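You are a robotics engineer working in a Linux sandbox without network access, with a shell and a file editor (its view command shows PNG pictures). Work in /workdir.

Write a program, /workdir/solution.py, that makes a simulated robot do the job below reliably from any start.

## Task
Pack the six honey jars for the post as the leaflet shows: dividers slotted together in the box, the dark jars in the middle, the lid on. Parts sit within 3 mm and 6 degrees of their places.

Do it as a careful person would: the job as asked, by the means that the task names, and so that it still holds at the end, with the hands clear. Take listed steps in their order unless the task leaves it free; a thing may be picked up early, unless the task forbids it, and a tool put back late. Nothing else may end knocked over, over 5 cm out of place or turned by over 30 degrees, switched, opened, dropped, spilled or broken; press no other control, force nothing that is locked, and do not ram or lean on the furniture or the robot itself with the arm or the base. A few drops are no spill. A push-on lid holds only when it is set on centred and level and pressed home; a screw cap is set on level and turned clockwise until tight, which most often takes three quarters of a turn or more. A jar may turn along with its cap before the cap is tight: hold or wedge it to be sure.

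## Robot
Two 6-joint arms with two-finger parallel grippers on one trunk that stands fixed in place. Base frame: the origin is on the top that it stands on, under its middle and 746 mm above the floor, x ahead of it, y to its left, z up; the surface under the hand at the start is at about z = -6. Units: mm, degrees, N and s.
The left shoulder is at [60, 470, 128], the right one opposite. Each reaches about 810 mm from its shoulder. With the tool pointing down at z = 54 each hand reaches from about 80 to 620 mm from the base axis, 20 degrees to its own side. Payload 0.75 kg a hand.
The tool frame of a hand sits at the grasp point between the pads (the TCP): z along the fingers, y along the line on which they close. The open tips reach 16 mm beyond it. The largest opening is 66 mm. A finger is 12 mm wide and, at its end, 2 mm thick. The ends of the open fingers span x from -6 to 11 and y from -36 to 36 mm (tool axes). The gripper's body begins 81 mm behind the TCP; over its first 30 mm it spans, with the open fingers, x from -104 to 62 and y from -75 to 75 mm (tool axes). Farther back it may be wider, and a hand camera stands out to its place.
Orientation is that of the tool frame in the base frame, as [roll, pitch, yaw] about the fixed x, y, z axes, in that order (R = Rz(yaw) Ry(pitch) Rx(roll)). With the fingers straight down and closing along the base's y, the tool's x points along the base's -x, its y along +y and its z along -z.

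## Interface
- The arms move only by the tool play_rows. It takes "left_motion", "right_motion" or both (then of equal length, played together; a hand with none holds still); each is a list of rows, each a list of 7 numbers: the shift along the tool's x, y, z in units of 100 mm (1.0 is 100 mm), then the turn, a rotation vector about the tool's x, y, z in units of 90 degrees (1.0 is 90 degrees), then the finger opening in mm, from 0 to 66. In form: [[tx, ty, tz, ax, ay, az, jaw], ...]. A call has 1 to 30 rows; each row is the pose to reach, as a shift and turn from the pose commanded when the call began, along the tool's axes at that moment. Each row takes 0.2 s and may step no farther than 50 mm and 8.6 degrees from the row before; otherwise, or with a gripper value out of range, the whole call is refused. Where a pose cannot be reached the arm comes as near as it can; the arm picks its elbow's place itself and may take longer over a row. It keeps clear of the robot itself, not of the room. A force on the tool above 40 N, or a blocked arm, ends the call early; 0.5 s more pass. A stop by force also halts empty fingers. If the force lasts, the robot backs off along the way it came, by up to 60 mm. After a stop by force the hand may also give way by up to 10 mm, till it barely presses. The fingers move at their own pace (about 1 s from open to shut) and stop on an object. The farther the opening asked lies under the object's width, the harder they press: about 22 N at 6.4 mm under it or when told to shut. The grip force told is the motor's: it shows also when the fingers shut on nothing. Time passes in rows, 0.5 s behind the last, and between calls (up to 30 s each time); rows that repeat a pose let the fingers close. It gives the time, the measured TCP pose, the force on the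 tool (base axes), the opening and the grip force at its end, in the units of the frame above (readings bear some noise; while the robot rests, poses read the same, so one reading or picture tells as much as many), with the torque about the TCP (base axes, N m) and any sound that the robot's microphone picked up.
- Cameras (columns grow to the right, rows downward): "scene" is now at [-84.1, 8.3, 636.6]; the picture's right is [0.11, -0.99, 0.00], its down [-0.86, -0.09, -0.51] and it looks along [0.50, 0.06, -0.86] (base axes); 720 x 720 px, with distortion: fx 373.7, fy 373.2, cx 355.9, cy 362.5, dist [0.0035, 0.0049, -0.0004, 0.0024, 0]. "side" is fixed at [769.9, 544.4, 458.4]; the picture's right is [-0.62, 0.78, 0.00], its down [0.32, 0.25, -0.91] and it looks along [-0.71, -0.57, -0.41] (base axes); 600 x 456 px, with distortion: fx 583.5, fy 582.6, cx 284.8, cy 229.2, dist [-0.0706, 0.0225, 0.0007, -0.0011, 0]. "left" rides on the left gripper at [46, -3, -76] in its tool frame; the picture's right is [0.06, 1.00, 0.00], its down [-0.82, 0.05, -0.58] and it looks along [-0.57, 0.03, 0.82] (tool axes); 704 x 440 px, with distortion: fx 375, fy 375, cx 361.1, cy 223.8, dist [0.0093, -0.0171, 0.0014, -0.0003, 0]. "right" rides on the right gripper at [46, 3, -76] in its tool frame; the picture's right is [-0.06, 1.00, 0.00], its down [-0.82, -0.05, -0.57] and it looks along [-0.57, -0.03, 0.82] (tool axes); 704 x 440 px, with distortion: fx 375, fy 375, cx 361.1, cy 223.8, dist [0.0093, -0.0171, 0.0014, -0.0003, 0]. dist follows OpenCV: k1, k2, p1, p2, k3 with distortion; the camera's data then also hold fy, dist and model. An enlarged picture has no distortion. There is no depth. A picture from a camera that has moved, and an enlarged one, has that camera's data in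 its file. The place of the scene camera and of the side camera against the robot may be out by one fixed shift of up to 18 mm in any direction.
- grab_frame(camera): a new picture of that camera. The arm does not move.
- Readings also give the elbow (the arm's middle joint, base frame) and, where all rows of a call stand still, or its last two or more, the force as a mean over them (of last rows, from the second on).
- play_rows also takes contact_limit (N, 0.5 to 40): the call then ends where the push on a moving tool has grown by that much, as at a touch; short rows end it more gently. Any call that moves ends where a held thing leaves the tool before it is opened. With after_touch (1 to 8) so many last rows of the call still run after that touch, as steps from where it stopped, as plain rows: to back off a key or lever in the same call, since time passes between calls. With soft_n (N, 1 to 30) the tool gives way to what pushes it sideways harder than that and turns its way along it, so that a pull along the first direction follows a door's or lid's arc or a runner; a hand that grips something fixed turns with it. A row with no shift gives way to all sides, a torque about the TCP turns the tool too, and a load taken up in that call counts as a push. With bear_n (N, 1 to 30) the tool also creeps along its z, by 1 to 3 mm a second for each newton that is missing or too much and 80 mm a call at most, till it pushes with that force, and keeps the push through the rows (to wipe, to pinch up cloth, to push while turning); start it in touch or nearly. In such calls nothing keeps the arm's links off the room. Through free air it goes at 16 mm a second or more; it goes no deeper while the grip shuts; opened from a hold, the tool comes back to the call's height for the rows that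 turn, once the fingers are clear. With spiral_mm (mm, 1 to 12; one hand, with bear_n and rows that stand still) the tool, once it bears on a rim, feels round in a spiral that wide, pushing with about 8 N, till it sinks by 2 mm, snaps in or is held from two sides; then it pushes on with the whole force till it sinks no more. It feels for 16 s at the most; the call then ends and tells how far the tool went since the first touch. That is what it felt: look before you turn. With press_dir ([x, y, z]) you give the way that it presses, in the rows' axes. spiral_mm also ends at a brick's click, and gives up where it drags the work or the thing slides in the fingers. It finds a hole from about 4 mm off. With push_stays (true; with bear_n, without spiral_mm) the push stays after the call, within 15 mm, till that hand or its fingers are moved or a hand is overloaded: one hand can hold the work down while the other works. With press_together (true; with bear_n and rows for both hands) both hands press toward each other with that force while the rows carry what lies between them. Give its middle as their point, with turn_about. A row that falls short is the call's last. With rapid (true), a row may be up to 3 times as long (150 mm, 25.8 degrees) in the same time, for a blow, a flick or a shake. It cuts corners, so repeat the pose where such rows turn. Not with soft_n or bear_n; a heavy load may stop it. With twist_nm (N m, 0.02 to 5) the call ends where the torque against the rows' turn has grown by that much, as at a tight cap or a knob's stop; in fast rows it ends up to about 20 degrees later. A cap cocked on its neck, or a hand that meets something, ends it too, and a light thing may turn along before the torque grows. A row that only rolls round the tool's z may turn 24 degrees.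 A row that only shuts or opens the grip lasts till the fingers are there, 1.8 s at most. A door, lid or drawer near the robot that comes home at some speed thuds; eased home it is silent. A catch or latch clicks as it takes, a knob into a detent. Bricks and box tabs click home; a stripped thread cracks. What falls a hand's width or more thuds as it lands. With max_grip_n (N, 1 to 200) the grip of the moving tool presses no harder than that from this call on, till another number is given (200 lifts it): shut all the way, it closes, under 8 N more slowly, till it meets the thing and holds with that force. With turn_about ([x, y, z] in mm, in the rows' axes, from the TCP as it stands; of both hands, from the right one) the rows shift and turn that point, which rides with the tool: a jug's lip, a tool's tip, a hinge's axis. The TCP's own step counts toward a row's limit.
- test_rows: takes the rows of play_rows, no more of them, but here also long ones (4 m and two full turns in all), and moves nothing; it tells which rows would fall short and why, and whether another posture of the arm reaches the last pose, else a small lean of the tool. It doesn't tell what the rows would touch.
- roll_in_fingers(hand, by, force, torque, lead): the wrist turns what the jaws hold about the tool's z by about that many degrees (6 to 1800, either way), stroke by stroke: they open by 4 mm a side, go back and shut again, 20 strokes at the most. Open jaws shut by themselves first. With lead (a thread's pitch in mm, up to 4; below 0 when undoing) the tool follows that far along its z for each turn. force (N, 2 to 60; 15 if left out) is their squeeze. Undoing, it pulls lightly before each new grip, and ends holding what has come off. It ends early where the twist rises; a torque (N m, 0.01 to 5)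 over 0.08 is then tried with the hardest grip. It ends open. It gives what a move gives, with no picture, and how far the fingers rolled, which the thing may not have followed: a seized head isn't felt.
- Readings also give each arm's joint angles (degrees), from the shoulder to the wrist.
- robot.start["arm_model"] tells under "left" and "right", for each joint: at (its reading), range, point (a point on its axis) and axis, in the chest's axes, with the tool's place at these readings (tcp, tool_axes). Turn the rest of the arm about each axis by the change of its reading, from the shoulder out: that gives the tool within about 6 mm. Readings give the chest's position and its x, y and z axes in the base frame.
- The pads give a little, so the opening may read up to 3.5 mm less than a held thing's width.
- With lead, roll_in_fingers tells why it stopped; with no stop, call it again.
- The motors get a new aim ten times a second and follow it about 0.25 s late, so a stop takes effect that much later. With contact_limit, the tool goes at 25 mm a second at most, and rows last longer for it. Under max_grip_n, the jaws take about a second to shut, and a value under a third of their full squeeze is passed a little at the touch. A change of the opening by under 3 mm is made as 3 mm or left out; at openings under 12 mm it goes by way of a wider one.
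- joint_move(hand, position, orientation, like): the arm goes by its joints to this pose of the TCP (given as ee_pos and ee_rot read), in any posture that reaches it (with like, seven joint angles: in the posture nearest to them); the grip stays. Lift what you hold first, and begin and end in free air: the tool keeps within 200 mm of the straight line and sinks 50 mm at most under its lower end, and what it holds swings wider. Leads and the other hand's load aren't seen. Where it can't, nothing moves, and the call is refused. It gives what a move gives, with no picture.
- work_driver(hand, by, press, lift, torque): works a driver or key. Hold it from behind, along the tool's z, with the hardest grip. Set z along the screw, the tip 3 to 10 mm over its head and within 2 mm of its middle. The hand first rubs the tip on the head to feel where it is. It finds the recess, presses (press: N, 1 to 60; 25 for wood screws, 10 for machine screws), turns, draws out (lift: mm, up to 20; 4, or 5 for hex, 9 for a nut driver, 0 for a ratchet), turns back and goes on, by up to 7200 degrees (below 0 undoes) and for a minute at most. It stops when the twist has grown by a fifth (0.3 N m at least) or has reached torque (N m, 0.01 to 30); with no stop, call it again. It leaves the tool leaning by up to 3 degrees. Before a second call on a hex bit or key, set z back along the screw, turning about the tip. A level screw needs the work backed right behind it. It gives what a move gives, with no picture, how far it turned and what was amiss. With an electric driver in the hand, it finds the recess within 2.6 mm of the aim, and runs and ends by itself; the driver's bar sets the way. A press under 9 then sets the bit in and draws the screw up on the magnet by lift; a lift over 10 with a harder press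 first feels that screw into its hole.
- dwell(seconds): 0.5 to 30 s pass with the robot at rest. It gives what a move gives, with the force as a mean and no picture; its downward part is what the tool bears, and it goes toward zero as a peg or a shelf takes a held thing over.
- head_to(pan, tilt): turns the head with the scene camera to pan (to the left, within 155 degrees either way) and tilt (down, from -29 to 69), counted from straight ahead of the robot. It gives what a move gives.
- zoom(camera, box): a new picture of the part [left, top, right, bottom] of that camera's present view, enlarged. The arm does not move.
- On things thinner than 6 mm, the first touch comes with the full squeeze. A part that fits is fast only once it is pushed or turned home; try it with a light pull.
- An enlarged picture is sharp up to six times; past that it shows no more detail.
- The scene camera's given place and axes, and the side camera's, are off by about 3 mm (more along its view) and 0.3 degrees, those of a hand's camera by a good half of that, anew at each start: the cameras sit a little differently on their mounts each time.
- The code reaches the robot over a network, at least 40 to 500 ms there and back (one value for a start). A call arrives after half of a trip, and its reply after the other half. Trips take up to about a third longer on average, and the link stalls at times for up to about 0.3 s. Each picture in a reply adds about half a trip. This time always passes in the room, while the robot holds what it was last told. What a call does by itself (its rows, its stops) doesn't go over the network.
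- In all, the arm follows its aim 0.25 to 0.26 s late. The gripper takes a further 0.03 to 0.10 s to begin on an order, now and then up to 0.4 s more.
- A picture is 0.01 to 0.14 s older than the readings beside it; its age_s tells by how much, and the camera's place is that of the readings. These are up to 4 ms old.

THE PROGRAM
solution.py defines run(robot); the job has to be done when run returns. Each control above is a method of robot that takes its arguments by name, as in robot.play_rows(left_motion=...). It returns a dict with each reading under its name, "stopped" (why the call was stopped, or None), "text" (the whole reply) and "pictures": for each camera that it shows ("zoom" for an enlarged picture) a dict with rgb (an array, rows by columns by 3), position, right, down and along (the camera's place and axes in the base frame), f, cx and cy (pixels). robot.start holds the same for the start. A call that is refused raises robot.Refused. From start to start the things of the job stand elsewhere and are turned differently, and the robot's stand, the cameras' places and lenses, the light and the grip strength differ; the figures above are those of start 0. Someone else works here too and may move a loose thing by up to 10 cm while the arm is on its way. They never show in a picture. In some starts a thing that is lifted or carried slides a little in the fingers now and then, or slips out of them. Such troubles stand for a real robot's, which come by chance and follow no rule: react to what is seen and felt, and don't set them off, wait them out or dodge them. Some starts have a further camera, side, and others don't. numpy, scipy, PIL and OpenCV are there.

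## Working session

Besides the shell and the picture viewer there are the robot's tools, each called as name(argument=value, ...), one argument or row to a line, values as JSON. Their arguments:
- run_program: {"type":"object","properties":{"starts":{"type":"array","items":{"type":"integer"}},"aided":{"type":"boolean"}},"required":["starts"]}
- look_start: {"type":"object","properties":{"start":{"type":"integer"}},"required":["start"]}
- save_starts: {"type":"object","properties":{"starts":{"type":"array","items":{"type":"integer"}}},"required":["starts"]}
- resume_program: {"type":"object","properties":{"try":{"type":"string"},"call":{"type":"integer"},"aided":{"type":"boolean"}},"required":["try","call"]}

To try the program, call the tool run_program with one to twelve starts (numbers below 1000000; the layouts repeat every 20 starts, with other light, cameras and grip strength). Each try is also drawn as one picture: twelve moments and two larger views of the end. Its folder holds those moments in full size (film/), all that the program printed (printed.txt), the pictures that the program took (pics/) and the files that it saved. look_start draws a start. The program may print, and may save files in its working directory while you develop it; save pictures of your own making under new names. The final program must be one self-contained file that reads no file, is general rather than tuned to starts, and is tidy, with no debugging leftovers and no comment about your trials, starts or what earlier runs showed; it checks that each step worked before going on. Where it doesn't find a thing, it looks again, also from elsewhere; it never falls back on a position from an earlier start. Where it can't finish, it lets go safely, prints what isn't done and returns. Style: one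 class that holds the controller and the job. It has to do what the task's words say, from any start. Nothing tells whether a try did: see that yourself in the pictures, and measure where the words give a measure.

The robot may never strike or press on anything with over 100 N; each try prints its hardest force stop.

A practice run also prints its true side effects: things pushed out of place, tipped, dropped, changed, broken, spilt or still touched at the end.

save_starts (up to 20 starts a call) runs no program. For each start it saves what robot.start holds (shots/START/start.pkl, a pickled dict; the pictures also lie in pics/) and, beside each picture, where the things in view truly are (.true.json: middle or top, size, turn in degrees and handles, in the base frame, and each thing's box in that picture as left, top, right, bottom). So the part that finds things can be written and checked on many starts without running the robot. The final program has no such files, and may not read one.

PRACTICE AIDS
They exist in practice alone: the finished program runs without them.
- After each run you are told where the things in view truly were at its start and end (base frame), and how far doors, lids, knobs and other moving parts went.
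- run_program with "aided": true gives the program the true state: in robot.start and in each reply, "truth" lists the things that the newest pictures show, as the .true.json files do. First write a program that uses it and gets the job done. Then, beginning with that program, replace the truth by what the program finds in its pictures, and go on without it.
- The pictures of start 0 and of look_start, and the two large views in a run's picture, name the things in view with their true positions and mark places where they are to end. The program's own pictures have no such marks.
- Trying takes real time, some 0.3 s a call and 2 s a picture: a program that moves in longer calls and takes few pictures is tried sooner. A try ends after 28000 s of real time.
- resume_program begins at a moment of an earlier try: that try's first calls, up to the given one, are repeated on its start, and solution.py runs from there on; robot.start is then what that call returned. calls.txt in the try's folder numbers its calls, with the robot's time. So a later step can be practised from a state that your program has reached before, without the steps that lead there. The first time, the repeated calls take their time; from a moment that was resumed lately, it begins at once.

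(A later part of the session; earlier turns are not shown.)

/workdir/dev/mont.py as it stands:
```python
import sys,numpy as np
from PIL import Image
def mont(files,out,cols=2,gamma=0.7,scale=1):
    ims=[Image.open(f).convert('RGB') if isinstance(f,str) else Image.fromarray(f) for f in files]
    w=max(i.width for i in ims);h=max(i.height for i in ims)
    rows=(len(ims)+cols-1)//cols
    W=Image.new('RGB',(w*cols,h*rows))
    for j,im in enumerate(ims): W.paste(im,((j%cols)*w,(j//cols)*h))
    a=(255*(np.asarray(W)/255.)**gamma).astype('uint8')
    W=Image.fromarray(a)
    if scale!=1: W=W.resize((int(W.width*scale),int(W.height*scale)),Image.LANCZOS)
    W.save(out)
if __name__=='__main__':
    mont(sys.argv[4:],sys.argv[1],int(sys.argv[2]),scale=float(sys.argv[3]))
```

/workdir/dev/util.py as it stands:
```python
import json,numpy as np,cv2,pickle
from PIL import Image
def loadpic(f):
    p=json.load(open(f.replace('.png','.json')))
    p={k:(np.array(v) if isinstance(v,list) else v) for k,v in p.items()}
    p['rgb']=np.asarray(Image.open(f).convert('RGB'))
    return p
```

```bash
cd /workdir && cat src/30_fit.py src/40_see.py
```

```text
    # ------------------------------------------------------------ fitting shapes to pictures

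    def world(self, name):
        """World pose of a thing; one in a hand or in the box is stored relative to that."""
        holder = self.holder.get(name)
        return self.pose[holder] @ self.pose[name] if holder else self.pose[name]

    def remember(self, name, pose, holder=None, model=None):
        self.pose[name] = inverse(self.pose[holder]) @ pose if holder else pose
        self.shape[name], self.holder[name] = model or SHAPES[kind_of(name)], holder

    def forget(self, *names):
        for name in names:
            for table in (self.pose, self.shape, self.holder):
                table.pop(name, None)

    def held_by(self, holder):
        return [name for name in self.holder if self.holder[name] == holder]

    def camera_pose(self, view):
        return self.pose[view.hand] @ view.mount if view.hand else view.mount

    def project(self, view, points):
        local = apply(inverse(self.camera_pose(view)), points)
        depth = np.maximum(local[..., 2], 1.0)
        x, y = local[..., 0] / depth, local[..., 1] / depth
        k1, k2, p1, p2, k3 = view.dist
        r2 = np.minimum(x * x + y * y, 2.5)
        radial = 1 + r2 * (k1 + r2 * (k2 + r2 * k3))
        cross = np.clip(x * y, -2, 2)
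        bent = np.stack([x * radial + 2 * p1 * cross + p2 * (r2 + 2 * np.minimum(x * x, 2.5)),
                         y * radial + 2 * p2 * cross + p1 * (r2 + 2 * np.minimum(y * y, 2.5))], -1)
        return bent * view.focal + view.centre

    def on_level(self, view, pixels, height):
        """Where the rays through `pixels` meet the level plane at `height`."""
        matrix = np.array([[view.focal[0], 0, view.centre[0]], [0, view.focal[1], view.centre[1]], [0, 0, 1]])
        flat = cv2.undistortPoints(np.array(pixels, float).reshape(-1, 1, 2), matrix, view.dist)[:, 0]
        camera = self.camera_pose(view)
        rays = np.c_[flat, np.ones(len(flat))] @ camera[:3, :3].T
        return camera[:3, 3] + rays * ((height - camera[2, 3]) / np.minimum(rays[:, 2:], -1e-3))

    def facing_edges(self, name, eye):
        """Edge samples of a thing that face `eye`: point, half length, inward way, contrast."""
        pose, model = self.world(name), self.shape[name]
        eye = apply(inverse(pose), eye)
        point, half, face, other, crease, outline = (model.edges[:, i:i + 3] for i in range(0, 18, 3))
        radius = model.edges[:, 18:]
        sight = unit(eye - point)
        first, second = dot(face, sight) > 0.03, dot(other, sight) > 0.03
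        both = (first & second)[:, None]
        across = unit(np.cross(sight, half))
        across *= np.sign(dot(across, face + other))[:, None]
        point = point + radius * (np.where(both, unit(face + other), across) - face - other)
        overlap = dot(face, other)[:, None]
        inward = np.where(both, unit(overlap * face - other), -across)
        contrast = np.where(both, crease, outline)
        keep = (first | second) & ~np.isnan(contrast[:, 0])
        rows = [np.hstack([point, half, inward, contrast])[keep]]
        away = np.hypot(eye[0], eye[1])
        for size, height in model.flanks:
            if away > 1.5 * size:
                for side in (1, -1):
                    angle = np.arctan2(eye[1], eye[0]) + side * np.arccos(size / away)
                    out = np.array([np.cos(angle), np.sin(angle), 0])
                    rows.append(np.r_[out * size + Z * height, Z * 1.5, -out, UNLIKE][None])
        rows, rotation = np.vstack(rows), pose[:3, :3].T
        return apply(pose, rows[:, :3]), rows[:, 3:6] @ rotation, rows[:, 6:9] @ rotation, rows[:, 9:]

    def in_sight(self, view, points):
        """Which points lie in the picture and are not hidden by a known thing or a hand."""
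        eye = self.camera_pose(view)[:3, 3]
        pixels = np.round(self.project(view, points)).astype(int)
        size = np.array(view.clear.shape[::-1])
        inside = np.clip(pixels, 0, size - 1)
        seen = np.all((pixels > 3) & (pixels < size - 4), 1) & view.clear[inside[:, 1], inside[:, 0]]
        for name, model in self.shape.items():
            back = inverse(self.world(name))
            origin, ends = apply(back, eye), apply(back, points)
            for low, high in model.blocks:
                seen &= ~hits_block(origin, ends, low + 0.8, high - 0.8)
        return seen

    def measure(self, view, name, free, spread):
        """Looks across each visible edge sample for colour steps of the right kind.

        Returns, per sample, the offsets (pixels) and weights of the best steps, and how
        the sample moves with the free poses, whose uncertainty `spread` sets the search.
        """
        samples = self.facing_edges(name, self.camera_pose(view)[:3, 3])
        seen = self.in_sight(view, samples[0])
        if not seen.any():
            return None
        point, half, inward, contrast = (a[seen] for a in samples)
        pixel = self.project(view, point)
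        along = self.project(view, point + half) - pixel
        normal = unit(along[:, ::-1] * [1, -1])
        slope = np.stack([dot(self.project(view, point + 0.1 * a) - pixel, normal) / 0.1 for a in (X, Y, Z)], 1)
        outward = np.where(dot(slope, inward) > 0, -1.0, 1.0)[:, None]
        normal, slope = normal * outward, slope * outward

        columns = []
        for moved in free:
            sign = (moved in (name, self.holder.get(name))) - (moved == view.hand)
            pose = self.world(moved)
            local, lever = slope @ pose[:3, :3], apply(inverse(pose), point)
            columns.append(sign * np.hstack([local, np.radians(np.cross(lever, local))]))
        jacobian = np.hstack(columns)
        doubt = np.linalg.norm(jacobian * spread, axis=1)
        limit = np.minimum(2.5 * doubt + 4, 90)

        offsets = np.arange(-int(limit.max()) - 4, int(limit.max()) + 5)
        grid = (pixel[:, None, None] + offsets[None, :, None, None] * normal[:, None, None]
                + np.linspace(-0.9, 0.9, 9)[None, None, :, None] * along[:, None, None]).astype(np.float32)
        strip = cv2.remap(view.image, grid.reshape(len(pixel), -1, 2), None, cv2.INTER_LINEAR,
                          borderMode=cv2.BORDER_REPLICATE).reshape(len(pixel), len(offsets), 9, 3).mean(2)
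        clear = cv2.remap(view.clear.astype(np.uint8), grid[:, :, 4].copy(), None, cv2.INTER_NEAREST)
        gradient = gaussian_filter1d(strip, 1.0, axis=1, order=1)
        grey = gradient.mean(2, keepdims=True)
        strength = np.sqrt(grey[..., 0] ** 2 + 2 * dot(gradient - grey, gradient - grey))
        before, after = np.roll(strength, 1, 1), np.roll(strength, -1, 1)
        logs = np.log(gaussian_filter1d(strip, 0.8, axis=1) + 0.04)
        step = np.roll(logs, 2, 1) - np.roll(logs, -2, 1)
        grey = step.mean(2, keepdims=True)
        any_step = np.sqrt(grey[..., 0] ** 2 + 2 * dot(step - grey, step - grey)) / 0.18
        weight = np.where(contrast.any(1)[:, None], dot(step, contrast[:, None]), any_step)
        weight = np.tanh(np.maximum(1.5 * weight - 0.3, 0))
        weight *= (strength > before) & (strength >= after) & (np.abs(offsets) <= limit[:, None]) & (clear > 0)
        place = offsets + 0.5 * (after - before) / np.maximum(2 * strength - before - after, 1e-6)
        best = np.argsort(-weight, axis=1)[:, :6]
        weight = np.take_along_axis(weight, best, 1)
        place = np.where(weight > 0, np.take_along_axis(place, best, 1), 0)
        return SimpleNamespace(name=name, view=view, pixel=pixel, normal=normal, jacobian=jacobian,
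                               doubt=doubt, place=place, weight=weight)

    def fit(self, sightings, free, tries=24):
        """Adjusts poses until the things' edges lie on those in the pictures.

        `sightings` lists (view, names); `free` maps a name to the uncertainty of its pose
        (three shifts, three turns, along its own axes). Returns for each (camera, name)
        the share of the visible edge samples that found their edge, and their number.
        """
        prior = np.maximum(np.concatenate([np.array(s, float) for s in free.values()]), 1e-4)
        first = {name: self.pose[name].copy() for name in free}
        quality = {(view.hand or "scene", name): (0.0, 0) for view, names in sightings for name in names}
        for scale, count in ((1.0, tries), (0.2, max(1, tries // 4)), (0.03, 1)):
            found = [self.measure(view, name, free, prior * scale) for view, names in sightings for name in names]
            found = [f for f in found if f]
            if not found:
                return quality
            jacobian, doubt, place, weight = (np.concatenate([getattr(f, key) for f in found])
                                              for key in ("jacobian", "doubt", "place", "weight"))
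            jacobian = jacobian * prior
            so_far = np.concatenate([step_between(first[name], self.pose[name]) for name in free]) / prior
            steps = self.random.normal(size=(count, len(prior))) * scale
            steps[0] = 0
            for blur in (0.3, 0.3, 0.2, 0.15, 0.1, 0.07, 0.04, 0.02, 0.01, 0, 0, 0):
                variance = (0.7 ** 2 + (blur * doubt) ** 2)[:, None]
                miss = place - (steps @ jacobian.T)[..., None]
                match = weight * np.exp(-miss ** 2 / variance / 2)
                total = match.sum(2)
                share = 0.3 * match / (total[..., None] + 0.15) / variance
                normal = (jacobian.T * share.sum(2)[:, None]) @ jacobian + np.eye(len(prior))
                pull = dot(share, miss) @ jacobian - (so_far + steps)
                steps = steps + np.linalg.solve(normal, pull[..., None])[..., 0]
            best = np.argmax(0.3 * np.log(total + 0.15).sum(1) - dot(so_far + steps, so_far + steps) / 2)
            for name, step in zip(free, (steps[best] * prior).reshape(-1, 6)):
                self.pose[name] = stepped(self.pose[name], step)
        covariance = np.linalg.inv(normal[best]) * np.outer(prior, prior)
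        self.covariance = {name: covariance[6 * i:6 * i + 6, 6 * i:6 * i + 6] for i, name in enumerate(free)}
        hits = np.any((weight > 0.25) & (np.abs(miss[best]) < 1.3), 1)
        for f, hit in zip(found, np.split(hits, np.cumsum([len(f.pixel) for f in found])[:-1])):
            quality[f.view.hand or "scene", f.name] = (hit.mean(), int(hit.sum()))
        return quality

    # ------------------------------------------------------------ pictures

    def view_of(self, picture, hand=None):
        """A picture with its camera model, scaled to the grey top and with the robot masked."""
        axes = np.transpose([picture["right"], picture["down"], picture["along"]])
        mount = frame(picture["position"], Rotation.from_matrix(axes).as_matrix())
        if hand:
            if self.arm[hand].mount is None:
                self.arm[hand].mount = inverse(self.read_pose(hand)) @ mount
            mount = self.arm[hand].mount
        image = np.asarray(picture["rgb"], np.float32)
        view = SimpleNamespace(hand=hand, mount=mount, centre=np.array([picture["cx"], picture["cy"]]),
                               focal=np.array([picture["f"], picture.get("fy", picture["f"])]),
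                               dist=np.array(picture.get("dist", np.zeros(5)), float), maps={})
        if hand or "scene" not in self.white:
            smooth = cv2.blur(image, (5, 5))
            if hand:
                colours = smooth[::6, ::6].reshape(-1, 3)
            else:
                top = np.mgrid[-100:380:8, -320:320:8, 0:1].reshape(3, 1, -1).T
                colours = cv2.remap(smooth, self.project(view, top).astype(np.float32), None, cv2.INTER_NEAREST)[:, 0]
            level = colours.mean(1)
            grey = (np.ptp(colours, axis=1) < 0.25 * level) & (level > 0.6 * np.percentile(level, 80))
            self.white[hand or "scene"] = (np.median(colours[grey], 0) if grey.sum() > 50 and not hand
                                           else np.full(3, max(np.percentile(level, 85), 20)))
        view.image = (image / self.white[hand or "scene"]).astype(np.float32)
        view.clear = ~(self.finger_mask(view) if hand else self.arm_mask(view))
        return view

    def cover(self, view, hulls):
        mask = np.zeros(view.image.shape[:2], np.uint8)
        for points in hulls:
            pixels = np.clip(self.project(view, points), -9000, 9000).astype(np.int32)
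            cv2.fillConvexPoly(mask, cv2.convexHull(pixels), 1)
        return mask

    def finger_hulls(self, hand):
        return [apply(self.pose[hand], (part + Y * self.width(hand) / 2) * [1, side, 1])
                for part in (FINGER_WEDGE, FINGER_KNUCKLE) for side in (1, -1)]

    def finger_mask(self, view):
        mask = self.cover(view, self.finger_hulls(view.hand))
        smooth = cv2.blur(view.image, (5, 5))
        black = (smooth.max(2) < 0.4) & (np.ptp(smooth, axis=2) < 0.06)
        mask |= cv2.dilate(mask, np.ones((15, 15))) & black
        return cv2.dilate(mask, np.ones((7, 7))) > 0

    def arm_mask(self, view):
        hulls, cube = [], corners([-32] * 3, [32] * 3)
        for hand in HANDS:
            tool, _, points = self.forward(hand, self.arm[hand].joints)
            points = points + self.pose[hand][:3, 3] - tool[:3, 3]
            hulls += [np.vstack([cube + points[a], cube + points[b]]) for a, b in ((1, 2), (2, 4))]
            hulls += [apply(self.pose[hand], corners(*part)) for part in HAND_BLOCKS] + self.finger_hulls(hand)
        return cv2.dilate(self.cover(view, hulls), np.ones((9, 9))) > 0

    def hand_view(self, hand):
        return self.view_of(self.robot.grab_frame(camera=hand)["pictures"][hand], hand)

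    def close_view(self, points, margin):
        """An enlarged scene picture of `points`, with `margin` mm round them."""
        points = np.reshape(points, (-1, 1, 3)) + compass(8) * margin
        pixels = self.project(self.overview, points).reshape(-1, 2)
        size = np.array(self.overview.clear.shape[::-1])
        half = int(np.clip(np.ptp(pixels, axis=0).max() / 2, size.min() / 12, size.min() / 2))
        u, v = np.clip((pixels.min(0) + pixels.max(0)) / 2, half, size - half).astype(int).tolist()
        reply = self.robot.zoom(camera="scene", box=[u - half, v - half, u + half, v + half])
        return self.view_of(reply["pictures"]["zoom"])

    def box_view(self):
        return self.close_view(apply(self.pose["box"], corners(*block(BOX_L, BOX_W, 0, 75))), 18)

    # ------------------------------------------------------------ finding things

    def colour_map(self, view, colour):
        if colour not in view.maps:
            logs = np.log(cv2.GaussianBlur(view.image, (0, 0), 0.4 + view.focal[0] / 1200) + 0.04)
            traits = np.dstack([logs.mean(2), logs[..., 0] - logs[..., 2], logs[..., 1] - logs[..., 0]])
            mean, spread = COLOURS[colour]
            distance = np.sum(((traits - mean) / spread) ** 2, 2)
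            view.maps[colour] = (1 / (1 + (distance / 3.5) ** 3)).astype(np.float32)
        return view.maps[colour]

    def likeness(self, view, kind, rotation, positions, patches=None):
        """How well the picture's colours agree (0 to 1) with a part at each of `positions`."""
        positions = np.reshape(positions, (-1, 3))
        sight = unit(self.camera_pose(view)[:3, 3] - positions)
        score = np.ones(len(positions))
        for spot in SHAPES[kind].patches[:patches]:
            pixels = self.project(view, positions[:, None] + spot.points @ rotation.T).astype(np.float32)
            match = cv2.remap(self.colour_map(view, spot.colour), pixels, None, cv2.INTER_LINEAR)
            facing = np.maximum(sight @ rotation @ spot.normals.T, 0) ** 2 + 1e-6
            share = dot(match, facing) / facing.sum(1)
            score *= share if spot.present else 1 - share
        return score

    def candidates(self, view, kind, rest, yaws, step, apart, count):
        """The likeliest poses, by colour, of a part that rests as in the pose `rest`."""
        grid = np.mgrid[-20:580:step, -480:480:step, 0:1].reshape(3, -1).T + Z * rest[2, 3]
        spot = SHAPES[kind].patches[kind == "board"]
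        reach = np.linalg.norm(spot.points, axis=1).max() * view.focal[0] / 600
        far = cv2.distanceTransform((self.colour_map(view, spot.colour) < 0.5).astype(np.uint8), cv2.DIST_L2, 3)
        pixels = np.round(self.project(view, grid)).astype(int)
        inside = np.all((pixels >= 0) & (pixels < far.shape[::-1]), 1)
        grid = grid[inside][far[pixels[inside, 1], pixels[inside, 0]] < reach]
        if not len(grid):
            return []
        turned = [upright(-Z * rest[2, 3], yaw) @ rest for yaw in yaws]
        scores = np.hstack([[self.likeness(view, kind, pose[:3, :3], part + pose[:3, 3]) for pose in turned]
                            for part in np.array_split(grid, len(grid) // 4000 + 1)])
        found = []
        while len(found) < count and scores.max() > 0.08:
            i, j = np.unravel_index(scores.argmax(), scores.shape)
            self.log("candidate", kind, grid[j], yaws[i], scores[i, j])  # DEV
            found.append(frame(grid[j]) @ turned[i])
            scores[:, np.linalg.norm(grid - grid[j], axis=1) < apart] = 0
        return found

    def confirm(self, view, name, pose, doubt, holder=None, least=0.6):
        """Fits a part near `pose` and keeps it in mind if its edges are really there."""
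        self.remember(name, pose, holder)
        share, count = self.fit([(view, [name])], {name: doubt})[view.hand or "scene", name]
        if share < least or count < 12:
            self.forget(name)
        return name in self.pose

    def level(self):
        """Height of the top that everything stands on."""
        return self.pose["box"][2, 3]

    def find_box(self):
        """Locates the box, where it was last or anywhere else; returns a close view of it."""
        last = self.pose.get("box")
        if last is not None:
            view = self.box_view()
            if self.confirm(view, "box", last, [4, 4, 0.1, 0.02, 0.02, 3]):
                return view
        rest = upright([0, 0, 0 if last is None else last[2, 3]])
        for guess in self.candidates(self.overview, "box", rest, range(0, 180, 10), 7, 40, 4):
            doubt = [7, 7, 9, 0.3, 0.3, 5]
            if last is not None:
                shift = step_between(last, guess)[:3] * [1, 1, 0]
                guess, doubt = last @ upright(shift, wrapped(yaw_of(guess) - yaw_of(last), 180)), [7, 7, 0.5, 0.1, 0.1, 5]
            self.remember("box", guess)
            view = self.box_view()
            if self.confirm(view, "box", guess, doubt, least=0.45):
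                return view
        if last is not None:
            self.remember("box", last)
        raise RuntimeError("the box is not to be seen")

    def find_jars(self, kind, wanted):
        """Locates loose jars of a kind, standing or lying."""
        names = []
        standing = upright([0, 0, self.level() + BOARD_T])
        lying = frame([-JAR_H / 2, 0, self.level() + JAR_R + 2], turn(Y * 90))
        for rest, yaws, doubt in ((standing, [0], [4, 4, 4, 0.2, 0.2, 0]),
                                  (lying, range(0, 360, 20), [4, 4, 4, 10, 1, 0])):
            if len(names) == wanted:
                break
            guesses = [guess for guess in self.candidates(self.overview, kind, rest, yaws, 4, 35, 8)
                       if not self.taken(guess)][:wanted - len(names) + 1]
            view = None
            for guess in guesses:
                middle = apply(guess, Z * JAR_H / 2)
                if len(names) == wanted or self.taken(guess):
                    continue
                if view is None or not self.in_frame(view, middle + compass(8) * 45):
                    near = [apply(g, Z * JAR_H / 2) for g in guesses if np.linalg.norm(g[:3, 3] - middle) < 210]
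                    view = self.close_view(near, 55)
                name = f"{kind} loose {len(names)}"
                if self.confirm(view, name, guess, doubt, least=0.5):
                    names.append(name)
        return names

    def in_frame(self, view, points):
        pixels = self.project(view, points)
        return np.all((pixels > 0) & (pixels < view.clear.shape[::-1]))

    def taken(self, jar_pose):
        """Whether a jar that is already known is at this pose."""
        middle = Z * JAR_H / 2
        return any(np.linalg.norm(apply(self.world(name), middle) - apply(jar_pose, middle)) < 38
                   for name in self.shape if kind_of(name) in JARS)

    def find_lid(self):
        rest = upright([0, 0, self.level() + BOARD_T])
        for guess in self.candidates(self.overview, "lid", rest, range(0, 180, 10), 7, 40, 2):
            view = self.close_view(apply(guess, border(LID_L, LID_W, LID_H / 2)), 35)
            if self.confirm(view, "lid loose", guess, [7, 7, 6, 1, 1, 5]):
                return ["lid loose"]
        return []

    def find_cards(self):
        """Locates the dividers that stand in the holders on their board."""
        names = []
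        for guess in self.candidates(self.overview, "board", upright([0, 0, self.level()]), range(0, 180, 6), 8, 60, 3):
            view = self.close_view(apply(guess, border(BOARD_L, BOARD_W, BOARD_T)), 10)
            if self.confirm(view, "board", guess, [8, 8, 1, 0.2, 0.2, 4], least=0.45):
                break
        else:
            return names
        board = self.pose["board"] @ upright([0, 0, BOARD_T], 0 if self.pose["board"][0, 1] > 0 else 180)
        for slot, kind in enumerate(("long", "short", "short")):
            name = f"{kind} loose {slot}"
            if self.confirm(view, name, board @ frame([0, -5 - RACK_PITCH * slot, 0]), [6, 1, 0.5, 1, 0.1, 0.5]):
                names.append(name)
        return names
```

```bash
cd /workdir && cat dev/tail.py dev/lg.sh dev/dbg.py dev/ed.py dev/build.sh; ls dev runs runs/011_start1
```

```text
# ---- development logging
import pickle, traceback, time
np.set_printoptions(precision=2, suppress=True, linewidth=200)
_LOG, _FITS, _PICS = [], [], []
def _log(self, *a):
    _LOG.append(f"[{getattr(self.robot,'n',0)} {self.reading['time_s']:.0f}] " + " ".join(" ".join((f"{x:.2f}" if isinstance(x, float) else str(x)).split()) for x in a))
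HoneyPacker.log = _log
_fit, _view = HoneyPacker.fit, HoneyPacker.view_of
def _view2(self, picture, hand=None):
    v = _view(self, picture, hand); v.n = getattr(self.robot,'n',0); v.white = self.white[hand or 'scene']; return v
def _fit2(self, sightings, free, tries=24):
    before = dict(self.pose)
    q = _fit(self, sightings, free, tries)
    _FITS.append(dict(before=before, after=dict(self.pose), holder=dict(self.holder), free=free, tries=tries,
        views=[({**{k: x for k, x in vars(v).items() if k not in ('image', 'maps', 'clear')}, 'clear': cv2.imencode('.png', v.clear.astype(np.uint8))[1]}, list(n)) for v, n in sightings]))
    self.log(f"fit#{len(_FITS)-1}", " ".join(f"{k[0][0]}:{''.join(w[:2] for w in k[1].split())}={v[0]:.2f}/{v[1]}" for k, v in q.items() if v[1] or k[1] in free),
             *(f"{n}{step_between(before[n], self.pose[n]).round(1)}" for n in free))
    return q
HoneyPacker.fit, HoneyPacker.view_of = _fit2, _view2
class _R:
    def __init__(s, r):
        s.r, s.n, s.start, s.Refused, s.truth = r, 0, r.start, r.Refused, {}
    def __getattr__(s, k):
        def f(**a):
            s.n += 1
            out = getattr(s.r, k)(**a)
            extra = {x: y for x, y in out.items() if x not in s.start and 'allow' not in x and 'mean' not in x and x not in ('truth','pictures')} if k == 'play_rows' else None
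            if out.get('stopped') or extra: _LOG.append(f"[{s.n}] !! {out.get('stopped')} {extra}")
            for t in out.get('truth') or []:
                key = (t['name'], *t['centre'], t.get('yaw'), t.get('tilt'))
                if key not in s.truth and 'shirt' not in key[0] and k != 'play_rows':
                    s.truth[key] = 1; _LOG.append(f"[{s.n}] truth {key}")
            return out
        return f
_print = print
def print(*a):
    _LOG.append("PRINT " + " ".join(map(str, a))); _print(*a)
def run(robot):
    t0 = time.time(); c0 = time.process_time()
    try:
        HoneyPacker(_R(robot)).run()
    except Exception:
        _LOG.append(traceback.format_exc()); _print(traceback.format_exc()[-200:])
    _print(f"real {time.time()-t0:.0f} cpu {time.process_time()-c0:.0f}")
    open('log.txt', 'w').write("\n".join(_LOG) + "\n"); pickle.dump(_FITS, open('fits.pkl', 'wb'))
#!/bin/bash
# lg.sh run from to [extra exclude regex] [width]
grep -v -E "candidate|mean force|\] grip|${4:-XXXX}" /workdir/runs/$1/log.txt | awk -F'[][ ]' -v a=$2 -v b=$3 '($2>=a && $2<=b) || /^PRINT/' | cut -c1-${5:-200}
import sys,glob,pickle,numpy as np,cv2
sys.path.insert(0,'/workdir/dev')
from util import *
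from mont import mont
np.set_printoptions(precision=2,suppress=True,linewidth=200)
exec(compile(''.join(open(f).read() for f in sorted(glob.glob('/workdir/src/*.py'))),'sol','exec'))
def overlay(P,view,names,k=1,crop=None):
    im=np.clip(view.image*110,0,255).astype(np.uint8)
    im=cv2.resize(im,None,fx=k,fy=k,interpolation=cv2.INTER_CUBIC)
    cl=cv2.resize(view.clear.astype(np.uint8),im.shape[1::-1],interpolation=cv2.INTER_NEAREST)
    im[cl==0,2]=np.minimum(im[cl==0,2].astype(int)+25,255)
    for n in names:
        m=P.measure(view,n,{n:0},np.zeros(6))
        if not m: continue
        for px,nr,pl,w in zip(m.pixel,m.normal,m.place,m.weight):
            hit=np.any((w>.25)&(abs(pl)<1.3))
            t=np.array([nr[1],-nr[0]])*2.5
            f=lambda p:tuple(int(x) for x in np.round(((p+.5)*k-.5)*16))
            cv2.line(im,f(px-t),f(px+t),(0,255,255) if hit else (255,0,0),1,cv2.LINE_AA,4)
    if crop: im=im[int(crop[1]*k):int(crop[3]*k),int(crop[0]*k):int(crop[2]*k)]
    return im
def readpose(r,h): return frame(r[h+'_ee_pos'],Rotation.from_euler('xyz',r[h+'_ee_rot'],degrees=True).as_matrix())
def mkview(p,hand=None,r=None):
    im=p['rgb'].astype(np.float32)
    b=cv2.blur(im,(5,5))[::4,::4].reshape(-1,3); g=b.mean(1)
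    ok=(np.ptp(b,axis=1)<0.22*g)&(g>50)
    grey=np.median(b[ok],0) if ok.sum()>100 else np.full(3,100.)
    R=np.array([p['right'],p['down'],p['along']]).T;u,_,vt=np.linalg.svd(R)
    M=frame(p['position'],u@vt)
    if hand: M=inverse(readpose(r,hand))@M
    im=(im/grey).astype(np.float32)
    clear=np.ones(im.shape[:2],bool)
    if hand:
        b=cv2.blur(im,(5,5));d=(b.max(2)<.45)&(np.ptp(b,axis=2)<.08);d[:130]=0
        clear=cv2.dilate(d.astype(np.uint8),np.ones((11,11)))==0
    return SimpleNamespace(image=im,hand=hand,mount=M,focal=np.array([p['f'],p.get('fy',p['f'])]),centre=np.array([p['cx'],p['cy']]),dist=np.array(p.get('dist',np.zeros(5)),float),clear=clear)
def rectify(P,view,T,xr,yr,res=8):
    xs=np.arange(xr[0],xr[1],1/res);ys=np.arange(yr[1],yr[0],-1/res)
    G=np.stack([*np.meshgrid(xs,ys),np.zeros((len(ys),len(xs)))],-1)
    uv=P.project(view,apply(T,G)).astype(np.float32)
    im=np.clip(cv2.remap(view.image,uv,None,cv2.INTER_CUBIC)*130,0,255).astype(np.uint8)
    for x in range(int(np.ceil(xr[0]/10))*10,int(xr[1]),10):
        im[::6,int((x-xr[0])*res)]=255;cv2.putText(im,str(x),(int((x-xr[0])*res)+2,12),0,.4,(255,255,0))
    for y in range(int(np.ceil((yr[0]+.1)/10))*10,int(yr[1]),10):
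        im[int((yr[1]-y)*res),::6]=255;cv2.putText(im,str(y),(2,int((yr[1]-y)*res)-2),0,.4,(255,255,0))
    return im
def fq(q): return ' '.join(f'{k[0][0]}:{k[1]}={v[0]:.2f}/{v[1]}' for k,v in q.items())
def fp(T): return f"{T[:3,3]} yaw {yaw_of(T):.2f} tilt {np.degrees(T[:2,2])}"
HoneyPacker.log=lambda s,*a:None
def picfile(d,n):
    calls=[int(l.split()[0]) for l in open(d+'/calls.txt') if l.split()[-1] in('zoom','grab_frame')]
    fs=sorted(glob.glob(d+'/pics/*.png'),key=lambda f:int(f.split('/')[-1].split('_')[0]))
    return fs[len(fs)-len(calls)+calls.index(n)]
def loadfit(run,i,when='after'):
    d=glob.glob(f'/workdir/runs/{run}*')[0];F=pickle.load(open(d+'/fits.pkl','rb'))[i]
    P=HoneyPacker.__new__(HoneyPacker);P.random=np.random.default_rng(0)
    P.pose=dict(F[when]);P.holder=F['holder'];P.shape={n:SHAPES[kind_of(n)] for n in P.holder if kind_of(n) in SHAPES};S=[]
    for v,n in F['views']:
        v=SimpleNamespace(**v);v.clear=cv2.imdecode(v.clear,0)>0;v.maps={}
        v.image=(np.asarray(Image.open(picfile(d,v.n)).convert('RGB'))/v.white).astype(np.float32);S.append((v,[x for x in n if x in P.shape]))
    return P,S,F
if __name__=='__main__':
    ims=[]
    for i in sys.argv[3:]:
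        P,S,F=loadfit(sys.argv[1],int(i));ims+=[overlay(P,v,n) for v,n in S]
    ims.sort(key=lambda i:-i.shape[0]);n=min(len(ims),2 if len(ims) in(2,4) else 3)
    rows=[np.hstack([np.pad(i,((0,ims[k].shape[0]-i.shape[0]),(0,720-i.shape[1]),(0,0))) for i in ims[k:k+n]]) for k in range(0,len(ims),n)]
    mont([np.vstack([np.pad(r,((0,0),(0,720*n-r.shape[1]),(0,0))) for r in rows])],'/workdir/pics/m1.png',1,.75,float(sys.argv[2]))
def sub(f,a,b,n=1):
    import glob; f=glob.glob(f'/workdir/src/{f}*')[0] if f[0].isdigit() else f
    s=open(f).read(); assert a in s,(f,a); open(f,'w').write(s.replace(a,b,n))
def between(f,a,b,new):
    import glob; f=glob.glob(f'/workdir/src/{f}*')[0] if f[0].isdigit() else f
    s=open(f).read(); i=s.index(a); j=s.index(b,i) if b else len(s); open(f,'w').write(s[:i]+new+s[j:])
#!/bin/bash
# build.sh dev|final
cd /workdir
if [ "$1" = final ]; then cat src/*.py | grep -v '# DEV$' > solution.py; else cat src/*.py dev/tail.py > solution.py; fi
python3 -c "import ast;ast.parse(open('solution.py').read())"
dev:
base0.py
build.sh
cal.pkl
dbg.py
ed.py
exp1.py
lg.sh
mont.py
p1.py
p2.py
p3.py
p4.py
p5.py
p6.py
p7.py
rows.pkl
rows2.pkl
t1.py
t10.py
t2.py
t3.py
t4.py
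t5.py
t6.py
t7.py
t8.py
t9.py
tail.py
util.py

runs:
002_start0
003_start0
004_start0
004_start2
004_start7
005_start0
006_start0
006_start2
007_start2
008_start2
009_start0
009_start3
009_start7
010_start0
010_start2
010_start7
011_start1
011_start10
011_start11
011_start12
011_start13
011_start3
011_start4
011_start5
011_start8
011_start9

runs/011_start1:
calls.txt
film
film.png
fits.pkl
log.txt
pics
printed.txt
solution.py
```

```bash
cd /workdir && for s in 1 3 4 5 8 9 10 11 12 13; do echo "== $s"; grep -E "=====|PRINT|!!" runs/011_start$s/log.txt | cut -c1-110 | awk '{printf "%s | ", $0}' | sed 's/=====//g; s/divider/d/g; s/PRINT//g' ; echo; done
```

```text
== 1
[6 10]  long d | [38 61]  short d 1 | [72 115]  short d 2 | [114 177]  dark jar 1 | [154 240]  dark jar 2 | [190 296]  light jar 1 | [225 350]  light jar 2 | [264 411]  light jar 3 | [299 466]  light jar 4 | [338 528]  lid on top |  Setback: the box has moved | [368 575]  lid on top |  Setback: the box has moved | [398 618]  lid on top |  Setback: the box has moved |  Not done: lid on top | 
== 3
[6 8]  long d | [42 52]  short d 1 | [76 98]  short d 2 | [109 142]  dark jar 1 | [147 190]  dark jar 2 | [184 236]  light jar 1 | [221 282]  light jar 2 | [260 330]  light jar 3 | [299 378]  light jar 4 | [308] !! stopped in row 7 (right hand): the held thing left the tool; the commanded pose is now the measured o |  Setback: the right hand was stopped: stopped in row 7 (right hand): the held thing left the tool; the co | [313 400]  light jar 4 |  Setback: the light jar 4 is not to be seen | [316 400]  light jar 4 |  Setback: the light jar 4 is not to be seen |  Not done: light jar 4, lid on top | 
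== 4
[6 8]  long d | [40 52]  short d 1 |  Setback: the short d 1 does not go down to its seat | [76 98]  short d 1 |  Setback: the short d 1 does not go down to its seat | [113 142]  short d 1 |  Setback: the short d 1 does not go down to its seat |  Not done: short d 1, short d 2, dark jar 1, dark jar 2, light jar 1, light jar 2, light jar  | 
== 5
[6 10]  long d | [41 67]  short d 1 | [86 140]  short d 2 | [124 205]  dark jar 1 | [170 280]  dark jar 2 | [208 342]  light jar 1 | [243 400]  light jar 2 | [282 464]  light jar 3 | [317 521]  light jar 4 | [349 575]  lid on top |  The jars are packed and the lid is on. | 
== 8
[6 7]  long d | [44 52]  short d 1 | [78 95]  short d 2 | [111 135]  dark jar 1 | [150 183]  dark jar 2 |  Setback: the dark jar 2 is not to be seen | [155 183]  dark jar 2 |  Setback: the dark jar 2 is not to be seen | [160 183]  dark jar 2 |  Setback: the dark jar 2 is not to be seen |  Not done: dark jar 2, light jar 1, light jar 2, light jar 3, light jar 4, lid on top | 
== 9
[6 8]  long d | [38 45]  short d 1 |  Setback: the short d 1 does not go down to its seat | [78 88]  short d 1 |  Setback: the short d 1 does not go down to its seat | [141 145]  short d 1 | [164 172]  short d 2 | [200 214]  dark jar 1 | [236 256]  dark jar 2 | [273 296]  light jar 1 | [313 340]  light jar 2 | [349 380]  light jar 3 | [385 421]  light jar 4 | [420 460]  lid on top |  The jars are packed and the lid is on. | 
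== 10
[6 8]  long d | [42 56]  short d 1 | [74 96]  short d 2 | [105 135]  dark jar 1 | [144 186]  dark jar 2 | [192 244]  light jar 1 | [230 292]  light jar 2 | [274 345]  light jar 3 | [310 390]  light jar 4 | [343 432]  lid on top |  The jars are packed and the lid is on. | 
== 11
[6 7]  long d | [39 50]  short d 1 | [72 93]  short d 2 | [105 136]  dark jar 1 | [149 193]  dark jar 2 | [191 245]  light jar 1 | [235 300]  light jar 2 | [269 345]  light jar 3 | [305 392]  light jar 4 | [341 439]  lid on top |  The jars are packed and the lid is on. | 
== 12
[6 8]  long d | [50 64]  short d 1 | [81 103]  short d 2 | [119 149]  dark jar 1 | [132] !! stopped in row 4 (right hand): the held thing left the tool; the commanded pose is now the measured o |  Setback: the right hand was stopped: stopped in row 4 (right hand): the held thing left the tool; the co | [137 176]  dark jar 1 | [177 224]  dark jar 2 | [212 268]  light jar 1 | [248 314]  light jar 2 | [286 361]  light jar 3 | [326 411]  light jar 4 | [361 455]  lid on top |  The jars are packed and the lid is on. | 
== 13
[6 8]  long d | [43 50]  short d 1 | [78 89]  short d 2 | [117 132]  dark jar 1 | [155 177]  dark jar 2 | [191 216]  light jar 1 | [227 257]  light jar 2 | [266 302]  light jar 3 | [301 341]  light jar 4 | [335 380]  lid on top |  Setback: the box has moved | [362 411]  lid on top |  Setback: the box has moved | [382 434]  lid on top |  The jars are packed and the lid is on. | 
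```

View /workdir/runs/011_start1/film.png

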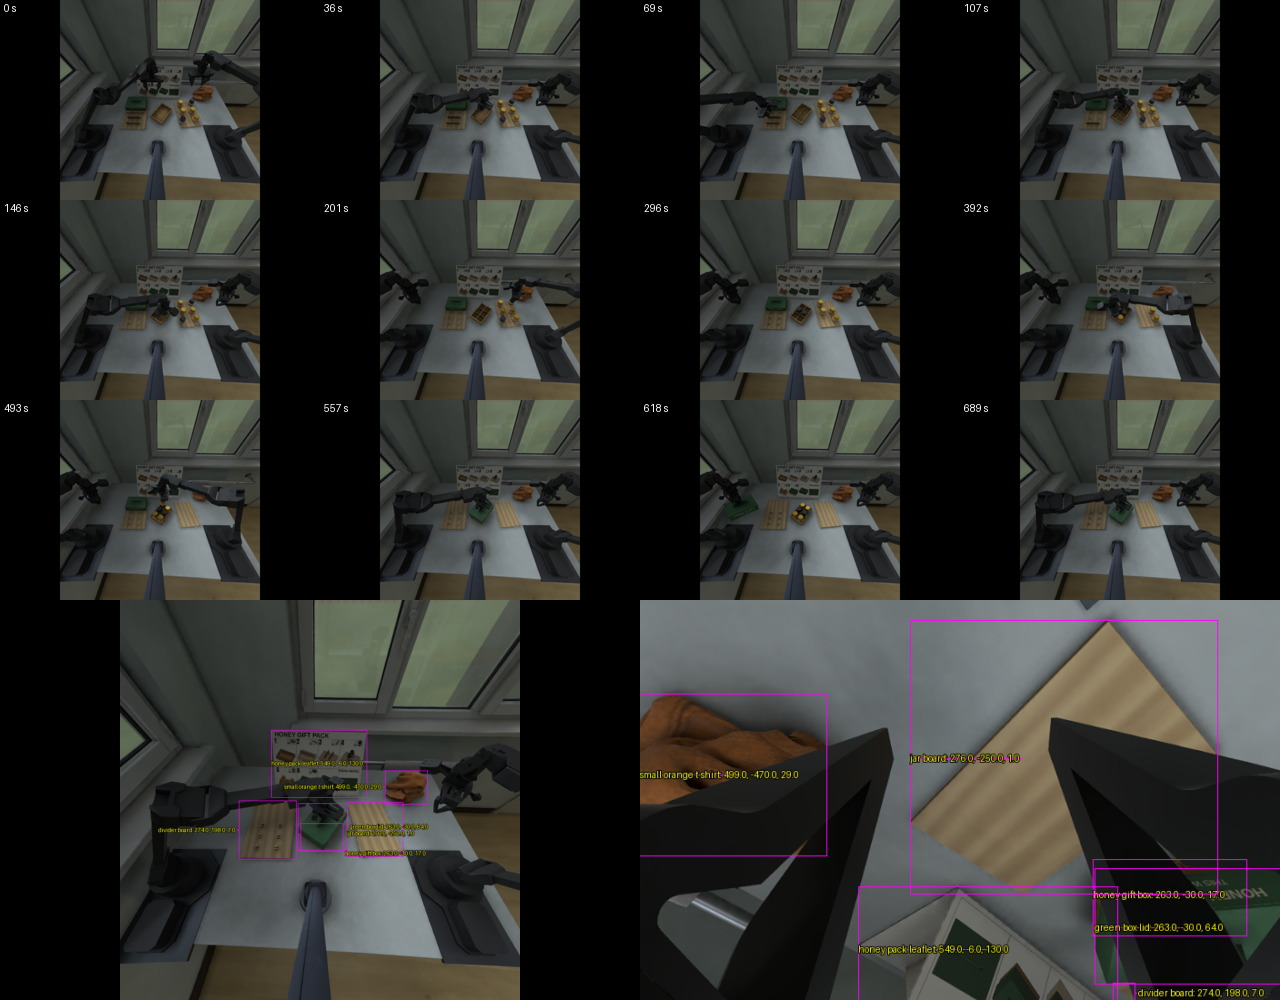

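```bash
cd /workdir && dev/lg.sh 011_start1 350 366 "joints|truth|settle" 330; echo; dev/lg.sh 011_start4 52 74 "joints|truth" 260
```

```text
[351 551] fit#180 l:bo=0.00/0 l:shdi2=0.00/0 l:shdi1=0.00/0 l:lodi=0.00/0 l:lija4=0.00/0 l:lija3=0.00/0 l:lija2=0.00/0 l:lija1=0.00/0 l:daja2=0.00/0 l:daja1=0.00/0 l:lionto=0.95/19 s:bo=0.67/72 s:shdi2=0.00/0 s:shdi1=0.00/0 s:lodi=0.00/0 s:lija4=0.00/0 s:lija3=0.00/0 s:lija2=0.00/0 s:lija1=0.00/0 s:daja2=0.00/0 s:daja1=0.00/0 s:
[355 557] fit#181 l:bo=0.00/0 l:shdi2=0.00/0 l:shdi1=0.00/0 l:lodi=0.00/0 l:lija4=0.00/0 l:lija3=0.00/0 l:lija2=0.00/0 l:lija1=0.00/0 l:daja2=0.00/0 l:daja1=0.00/0 l:lionto=1.00/20 s:bo=1.00/47 s:shdi2=0.00/0 s:shdi1=0.00/0 s:lodi=0.00/0 s:lija4=0.00/0 s:lija3=0.00/0 s:lija2=0.00/0 s:lija1=0.00/0 s:daja2=0.00/0 s:daja1=0.00/0 s:
[358 562] miss [-0.51 0.99 19.39 0.22 -0.14 -0. ] [2.5, -8.2, -2.7]
[361 564] fit#182 l:bo=0.00/0 l:shdi2=0.00/0 l:shdi1=0.00/0 l:lodi=0.00/0 l:lija4=0.00/0 l:lija3=0.00/0 l:lija2=0.00/0 l:lija1=0.00/0 l:daja2=0.00/0 l:daja1=0.00/0 l:lionto=1.00/20 s:bo=0.98/42 s:shdi2=0.00/0 s:shdi1=0.00/0 s:lodi=0.00/0 s:lija4=0.00/0 s:lija3=0.00/0 s:lija2=0.00/0 s:lija1=0.00/0 s:daja2=0.00/0 s:daja1=0.00/0 s:
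[361 564] miss [ 0.8 0.22 11.63 -0.16 -0.86 0.01] [-2.0, 5.4, 0.4]
[364 567] fit#183 l:bo=0.00/0 l:shdi2=0.00/0 l:shdi1=0.00/0 l:lodi=0.00/0 l:lija4=0.00/0 l:lija3=0.00/0 l:lija2=0.00/0 l:lija1=0.00/0 l:daja2=0.00/0 l:daja1=0.00/0 l:lionto=1.00/20 s:bo=0.44/18 s:shdi2=0.00/0 s:shdi1=0.00/0 s:lodi=0.00/0 s:lija4=0.00/0 s:lija3=0.00/0 s:lija2=0.00/0 s:lija1=0.00/0 s:daja2=0.00/0 s:daja1=0.00/0 s:
[364 567] fit#184 l:bo=0.00/0 l:shdi2=0.00/0 l:shdi1=0.00/0 l:lodi=0.00/0 l:lija4=0.00/0 l:lija3=0.00/0 l:lija2=0.00/0 l:lija1=0.00/0 l:daja2=0.00/0 l:daja1=0.00/0 l:lionto=1.00/20 s:bo=0.44/18 s:shdi2=0.00/0 s:shdi1=0.00/0 s:lodi=0.00/0 s:lija4=0.00/0 s:lija3=0.00/0 s:lija2=0.00/0 s:lija1=0.00/0 s:daja2=0.00/0 s:daja1=0.00/0 s:
PRINT Setback: the box has moved
PRINT Setback: the box has moved
PRINT Setback: the box has moved
PRINT Not done: lid on top

[53 73] fit#30 l:bo=0.91/71 l:lodi=0.92/61 l:shdi1=0.84/42 s:bo=1.00/112 s:lodi=0.93/55 s:shdi1=0.58/7 left[ 0.3 -0.6 0.2 -0.1 -0.2 -0. ] short divider 1[ 0. -0.1 0.5 -0. 0. -0. ] box[ 0. -0. 0. -0. -0. 0.] long divider[-0.1 0.1 0. 0.1 -0. 0. ]
[56 76] fit#31 l:bo=0.94/63 l:lodi=0.94/58 l:shdi1=0.84/42 s:bo=1.00/110 s:lodi=0.91/50 s:shdi1=0.50/5 left[-0.1 0.1 -0. -0. 0. 0. ] short divider 1[-0.7 -0. 0.6 0. 0.5 -0. ] box[-0. 0. 0. -0. -0. -0.] long divider[ 0. 0. 0. 0. -0. 0.]
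[56 76] settle [ 0.99 -1.52 -3.47 -0.85 -0.83 -0.08]
[57 78] settle [-0.34 0.18 1.02 -0.44 -0.5 -0.02]
[57 78] miss [ 0.71 -0.88 38.98 0.01 0.29 0.02] [-1.4, 1.7, 1.4]
[60 79] fit#32 l:bo=0.83/52 l:lodi=0.88/46 l:shdi1=0.90/43 s:bo=0.99/102 s:lodi=0.94/16 s:shdi1=0.50/5 left[ 0.1 -0.1 0.1 -0. 0. 0. ] short divider 1[-1.3 -0. 1.2 0. 0.4 -0. ] box[ 0.5 -0.1 0. -0. -0. 0.1] long divider[ 0.2 -0.2 0. -0. -0. 0.1]
[60 79] miss [-1.33 0.37 31.09 1.03 1.18 -0.05] [-1.5, 7.9, 0.8]
[61 82] miss [ 0.48 -0.11 5.67 0.13 0.12 0.03] [1.1, -1.3, 4.2]
[64 84] fit#33 l:bo=0.76/39 l:lodi=1.00/14 l:shdi1=0.93/37 s:bo=1.00/90 s:lodi=0.00/0 s:shdi1=0.00/0 left[-0. 0.2 -0.2 -0. 0. 0.1] short divider 1[ 0. 0. 0.7 -0. -1.7 0. ] box[ 0.1 -1.6 0. -0. -0. 0.3] long divider[ 0. -0.2 0. 0.2 -0. 0. ]
[64 84] miss [-1.26 0.22 3.6 0.33 -1.46 -0.3 ] [-1.0, 5.8, 9.6]
[65 86] miss [-0.85 0.3 4.43 -0.02 0.14 -0.23] [-4.7, 10.4, -0.6]
[68 88] fit#34 l:bo=0.76/38 l:lodi=1.00/12 l:shdi1=0.90/36 s:bo=1.00/97 s:lodi=1.00/9 s:shdi1=0.80/4 left[ 0.1 -0.2 -0. 0. -0.1 -0. ] short divider 1[ 0.2 -0. 0.5 0. -0.7 0.1] box[ 0.2 -0.9 0. -0. -0. -0. ] long divider[ 0. -0.1 0. 0.1 0. 0.1]
[68 88] miss [-1.98 0.17 3.17 0.26 -0.36 -0.16] [-4.2, 10.4, 13.8]
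[69 90] miss [-0.81 1.05 3.57 0.23 0.21 -0.24] [-1.0, 0.2, -6.3]
[72 91] fit#35 l:bo=0.65/31 l:lodi=0.91/10 l:shdi1=0.95/40 s:bo=0.97/98 s:lodi=1.00/9 s:shdi1=0.57/4 left[-0.1 -0.2 -0. 0.1 0. 0. ] short divider 1[-1.4 -0. 1.1 0.1 1.6 0.1] box[ 1.1 -1.1 0. -0. -0. -0.2] long divider[-0. 0. 0. -0. -0. -0.]
[72 91] miss [-3.36 0.03 3.96 0.52 2.03 -0.01] [-5.0, 13.8, 18.0]
PRINT Setback: the short divider 1 does not go down to its seat
PRINT Setback: the short divider 1 does not go down to its seat
PRINT Setback: the short divider 1 does not go down to its seat
PRINT Not done: short divider 1, short divider 2, dark jar 1, dark jar 2, light jar 1, light jar 2, light jar 3, light jar 4, lid on top
```

```bash
cd /workdir && dev/lg.sh 011_start4 38 120 "joints|settle|fit#" 200 | grep -v -E "jar|lid|board|leaflet" ; python3 dev/dbg.py 011_start4 1 32 33
```

```text
[40 52] in box long divider [-0.48 0.07 0.09 0.12 -0.44 0.05]
[40 52] ===== short divider 1
[42 52] plan short divider 1 (np.float64(7.47700689468792), 41, 'left') 265.77 180.00 [-16.5 0. 35. ]
[52] truth ('short card divider', 230.0, 26.0, 65.0, -6.0, 0)
[55] truth ('short card divider', 231.0, 27.0, 55.0, -6.0, 0)
[57 78] miss [ 0.71 -0.88 38.98 0.01 0.29 0.02] [-1.4, 1.7, 1.4]
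[59] truth ('honey gift box', 234.0, 53.0, 11.0, -96.0, 0)
[59] truth ('long card divider', 234.0, 52.0, 13.0, -96.0, 0)
[59] truth ('short card divider', 232.0, 27.0, 42.0, -6.0, 1)
[60 79] miss [-1.33 0.37 31.09 1.03 1.18 -0.05] [-1.5, 7.9, 0.8]
[61 82] miss [ 0.48 -0.11 5.67 0.13 0.12 0.03] [1.1, -1.3, 4.2]
[63] truth ('honey gift box', 235.0, 53.0, 11.0, -96.0, 0)
[63] truth ('long card divider', 235.0, 53.0, 13.0, -95.0, 0)
[63] truth ('short card divider', 233.0, 27.0, 13.0, -6.0, 1)
[64 84] miss [-1.26 0.22 3.6 0.33 -1.46 -0.3 ] [-1.0, 5.8, 9.6]
[65 86] miss [-0.85 0.3 4.43 -0.02 0.14 -0.23] [-4.7, 10.4, -0.6]
[67] truth ('honey gift box', 236.0, 53.0, 11.0, -96.0, 0)
[67] truth ('long card divider', 236.0, 53.0, 13.0, -96.0, 0)
[67] truth ('short card divider', 234.0, 27.0, 13.0, -6.0, 1)
[68 88] miss [-1.98 0.17 3.17 0.26 -0.36 -0.16] [-4.2, 10.4, 13.8]
[69 90] miss [-0.81 1.05 3.57 0.23 0.21 -0.24] [-1.0, 0.2, -6.3]
[71] truth ('honey gift box', 237.0, 54.0, 11.0, -96.0, 0)
[71] truth ('long card divider', 238.0, 54.0, 13.0, -96.0, 0)
[71] truth ('short card divider', 235.0, 28.0, 13.0, -6.0, 1)
[72 91] miss [-3.36 0.03 3.96 0.52 2.03 -0.01] [-5.0, 13.8, 18.0]
PRINT Setback: the short divider 1 does not go down to its seat
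[75] truth ('honey gift box', 237.0, 57.0, 11.0, -96.0, 0)
[75] truth ('long card divider', 237.0, 57.0, 13.0, -96.0, 0)
[75] truth ('short card divider', 267.0, 379.0, 187.0, -49.0, 2)
[76 98] in box long divider [ 0.18 0.03 0.72 0.15 -0.01 0.05]
[76 98] ===== short divider 1
[80] truth ('short card divider', 237.0, 30.0, 62.0, -6.0, 2)
[83] truth ('short card divider', 237.0, 31.0, 52.0, -6.0, 2)
[87 114] miss [-0.06 -0.75 39.35 -0.1 0.2 -0.04] [2.1, -7.3, -3.9]
[89] truth ('short card divider', 237.0, 31.0, 43.0, -7.0, 7)
[90 115] miss [-2.33 0.18 33.63 0.69 0.61 -0.33] [-4.7, 10.0, 2.2]
[92] truth ('long card divider', 238.0, 58.0, 13.0, -96.0, 0)
[92] truth ('short card divider', 239.0, 31.0, 52.0, -6.0, 7)
[94 120] miss [ 0.86 -1.32 41.67 -0.03 0.08 0. ] [-1.2, 3.2, 1.8]
[96] truth ('short card divider', 240.0, 31.0, 42.0, -6.0, 8)
[97 121] miss [-0.28 0.41 32.55 0.97 0.67 0.08] [-4.5, 11.4, 1.9]
[98 124] miss [ 0.64 -4.02 17.56 -1. -0.37 -0.14] [-0.7, -2.0, 21.7]
[100] truth ('honey gift box', 241.0, 54.0, 11.0, -96.0, 0)
[100] truth ('long card divider', 242.0, 53.0, 13.0, -96.0, 0)
[100] truth ('short card divider', 240.0, 27.0, 33.0, -6.0, 26)
[101 126] miss [ 3.36 -1.5 17.49 -1.13 -10.81 -0.11] [-3.2, 7.0, 14.9]
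[102 130] miss [ 1.74 -2.68 15.08 -0.95 -0.43 -0.13] [-4.1, 7.4, 9.7]
[104] truth ('honey gift box', 241.0, 52.0, 11.0, -96.0, 0)
[104] truth ('long card divider', 242.0, 52.0, 13.0, -96.0, 0)
[104] truth ('short card divider', 240.0, 25.0, 33.0, -7.0, 24)
[105] truth ('long card divider', 242.0, 51.0, 13.0, -96.0, 0)
[105] truth ('short card divider', 240.0, 25.0, 33.0, -7.0, 25)
[105 131] miss [ 0.91 -1.78 12.2 -0.47 -1.83 -0.59] [-5.9, 11.7, 15.3]
[106 134] miss [-0.37 -2. 11.07 -0.41 -0.22 -0.36] [-6.0, 11.5, 5.7]
[108] truth ('honey gift box', 242.0, 52.0, 11.0, -96.0, 0)
[108] truth ('long card divider', 242.0, 51.0, 13.0, -95.0, 0)
[108] truth ('short card divider', 240.0, 24.0, 33.0, -7.0, 25)
[109 135] miss [-0.11 -1.81 9.19 -0.15 -1.11 -0.89] [-6.5, 15.4, 21.4]
PRINT Setback: the short divider 1 does not go down to its seat
[112] truth ('long card divider', 241.0, 53.0, 13.0, -96.0, 0)
[112] truth ('short card divider', 265.0, 380.0, 200.0, -49.0, 36)
[113 142] in box long divider [-0.39 -0.12 0.87 0.19 -0.18 0.06]
[113 142] ===== short divider 1
[117] truth ('short card divider', 239.0, 26.0, 77.0, -6.0, 24)
[120] truth ('short card divider', 239.0, 28.0, 69.0, -6.0, 21)
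PRINT Setback: the short divider 1 does not go down to its seat
```

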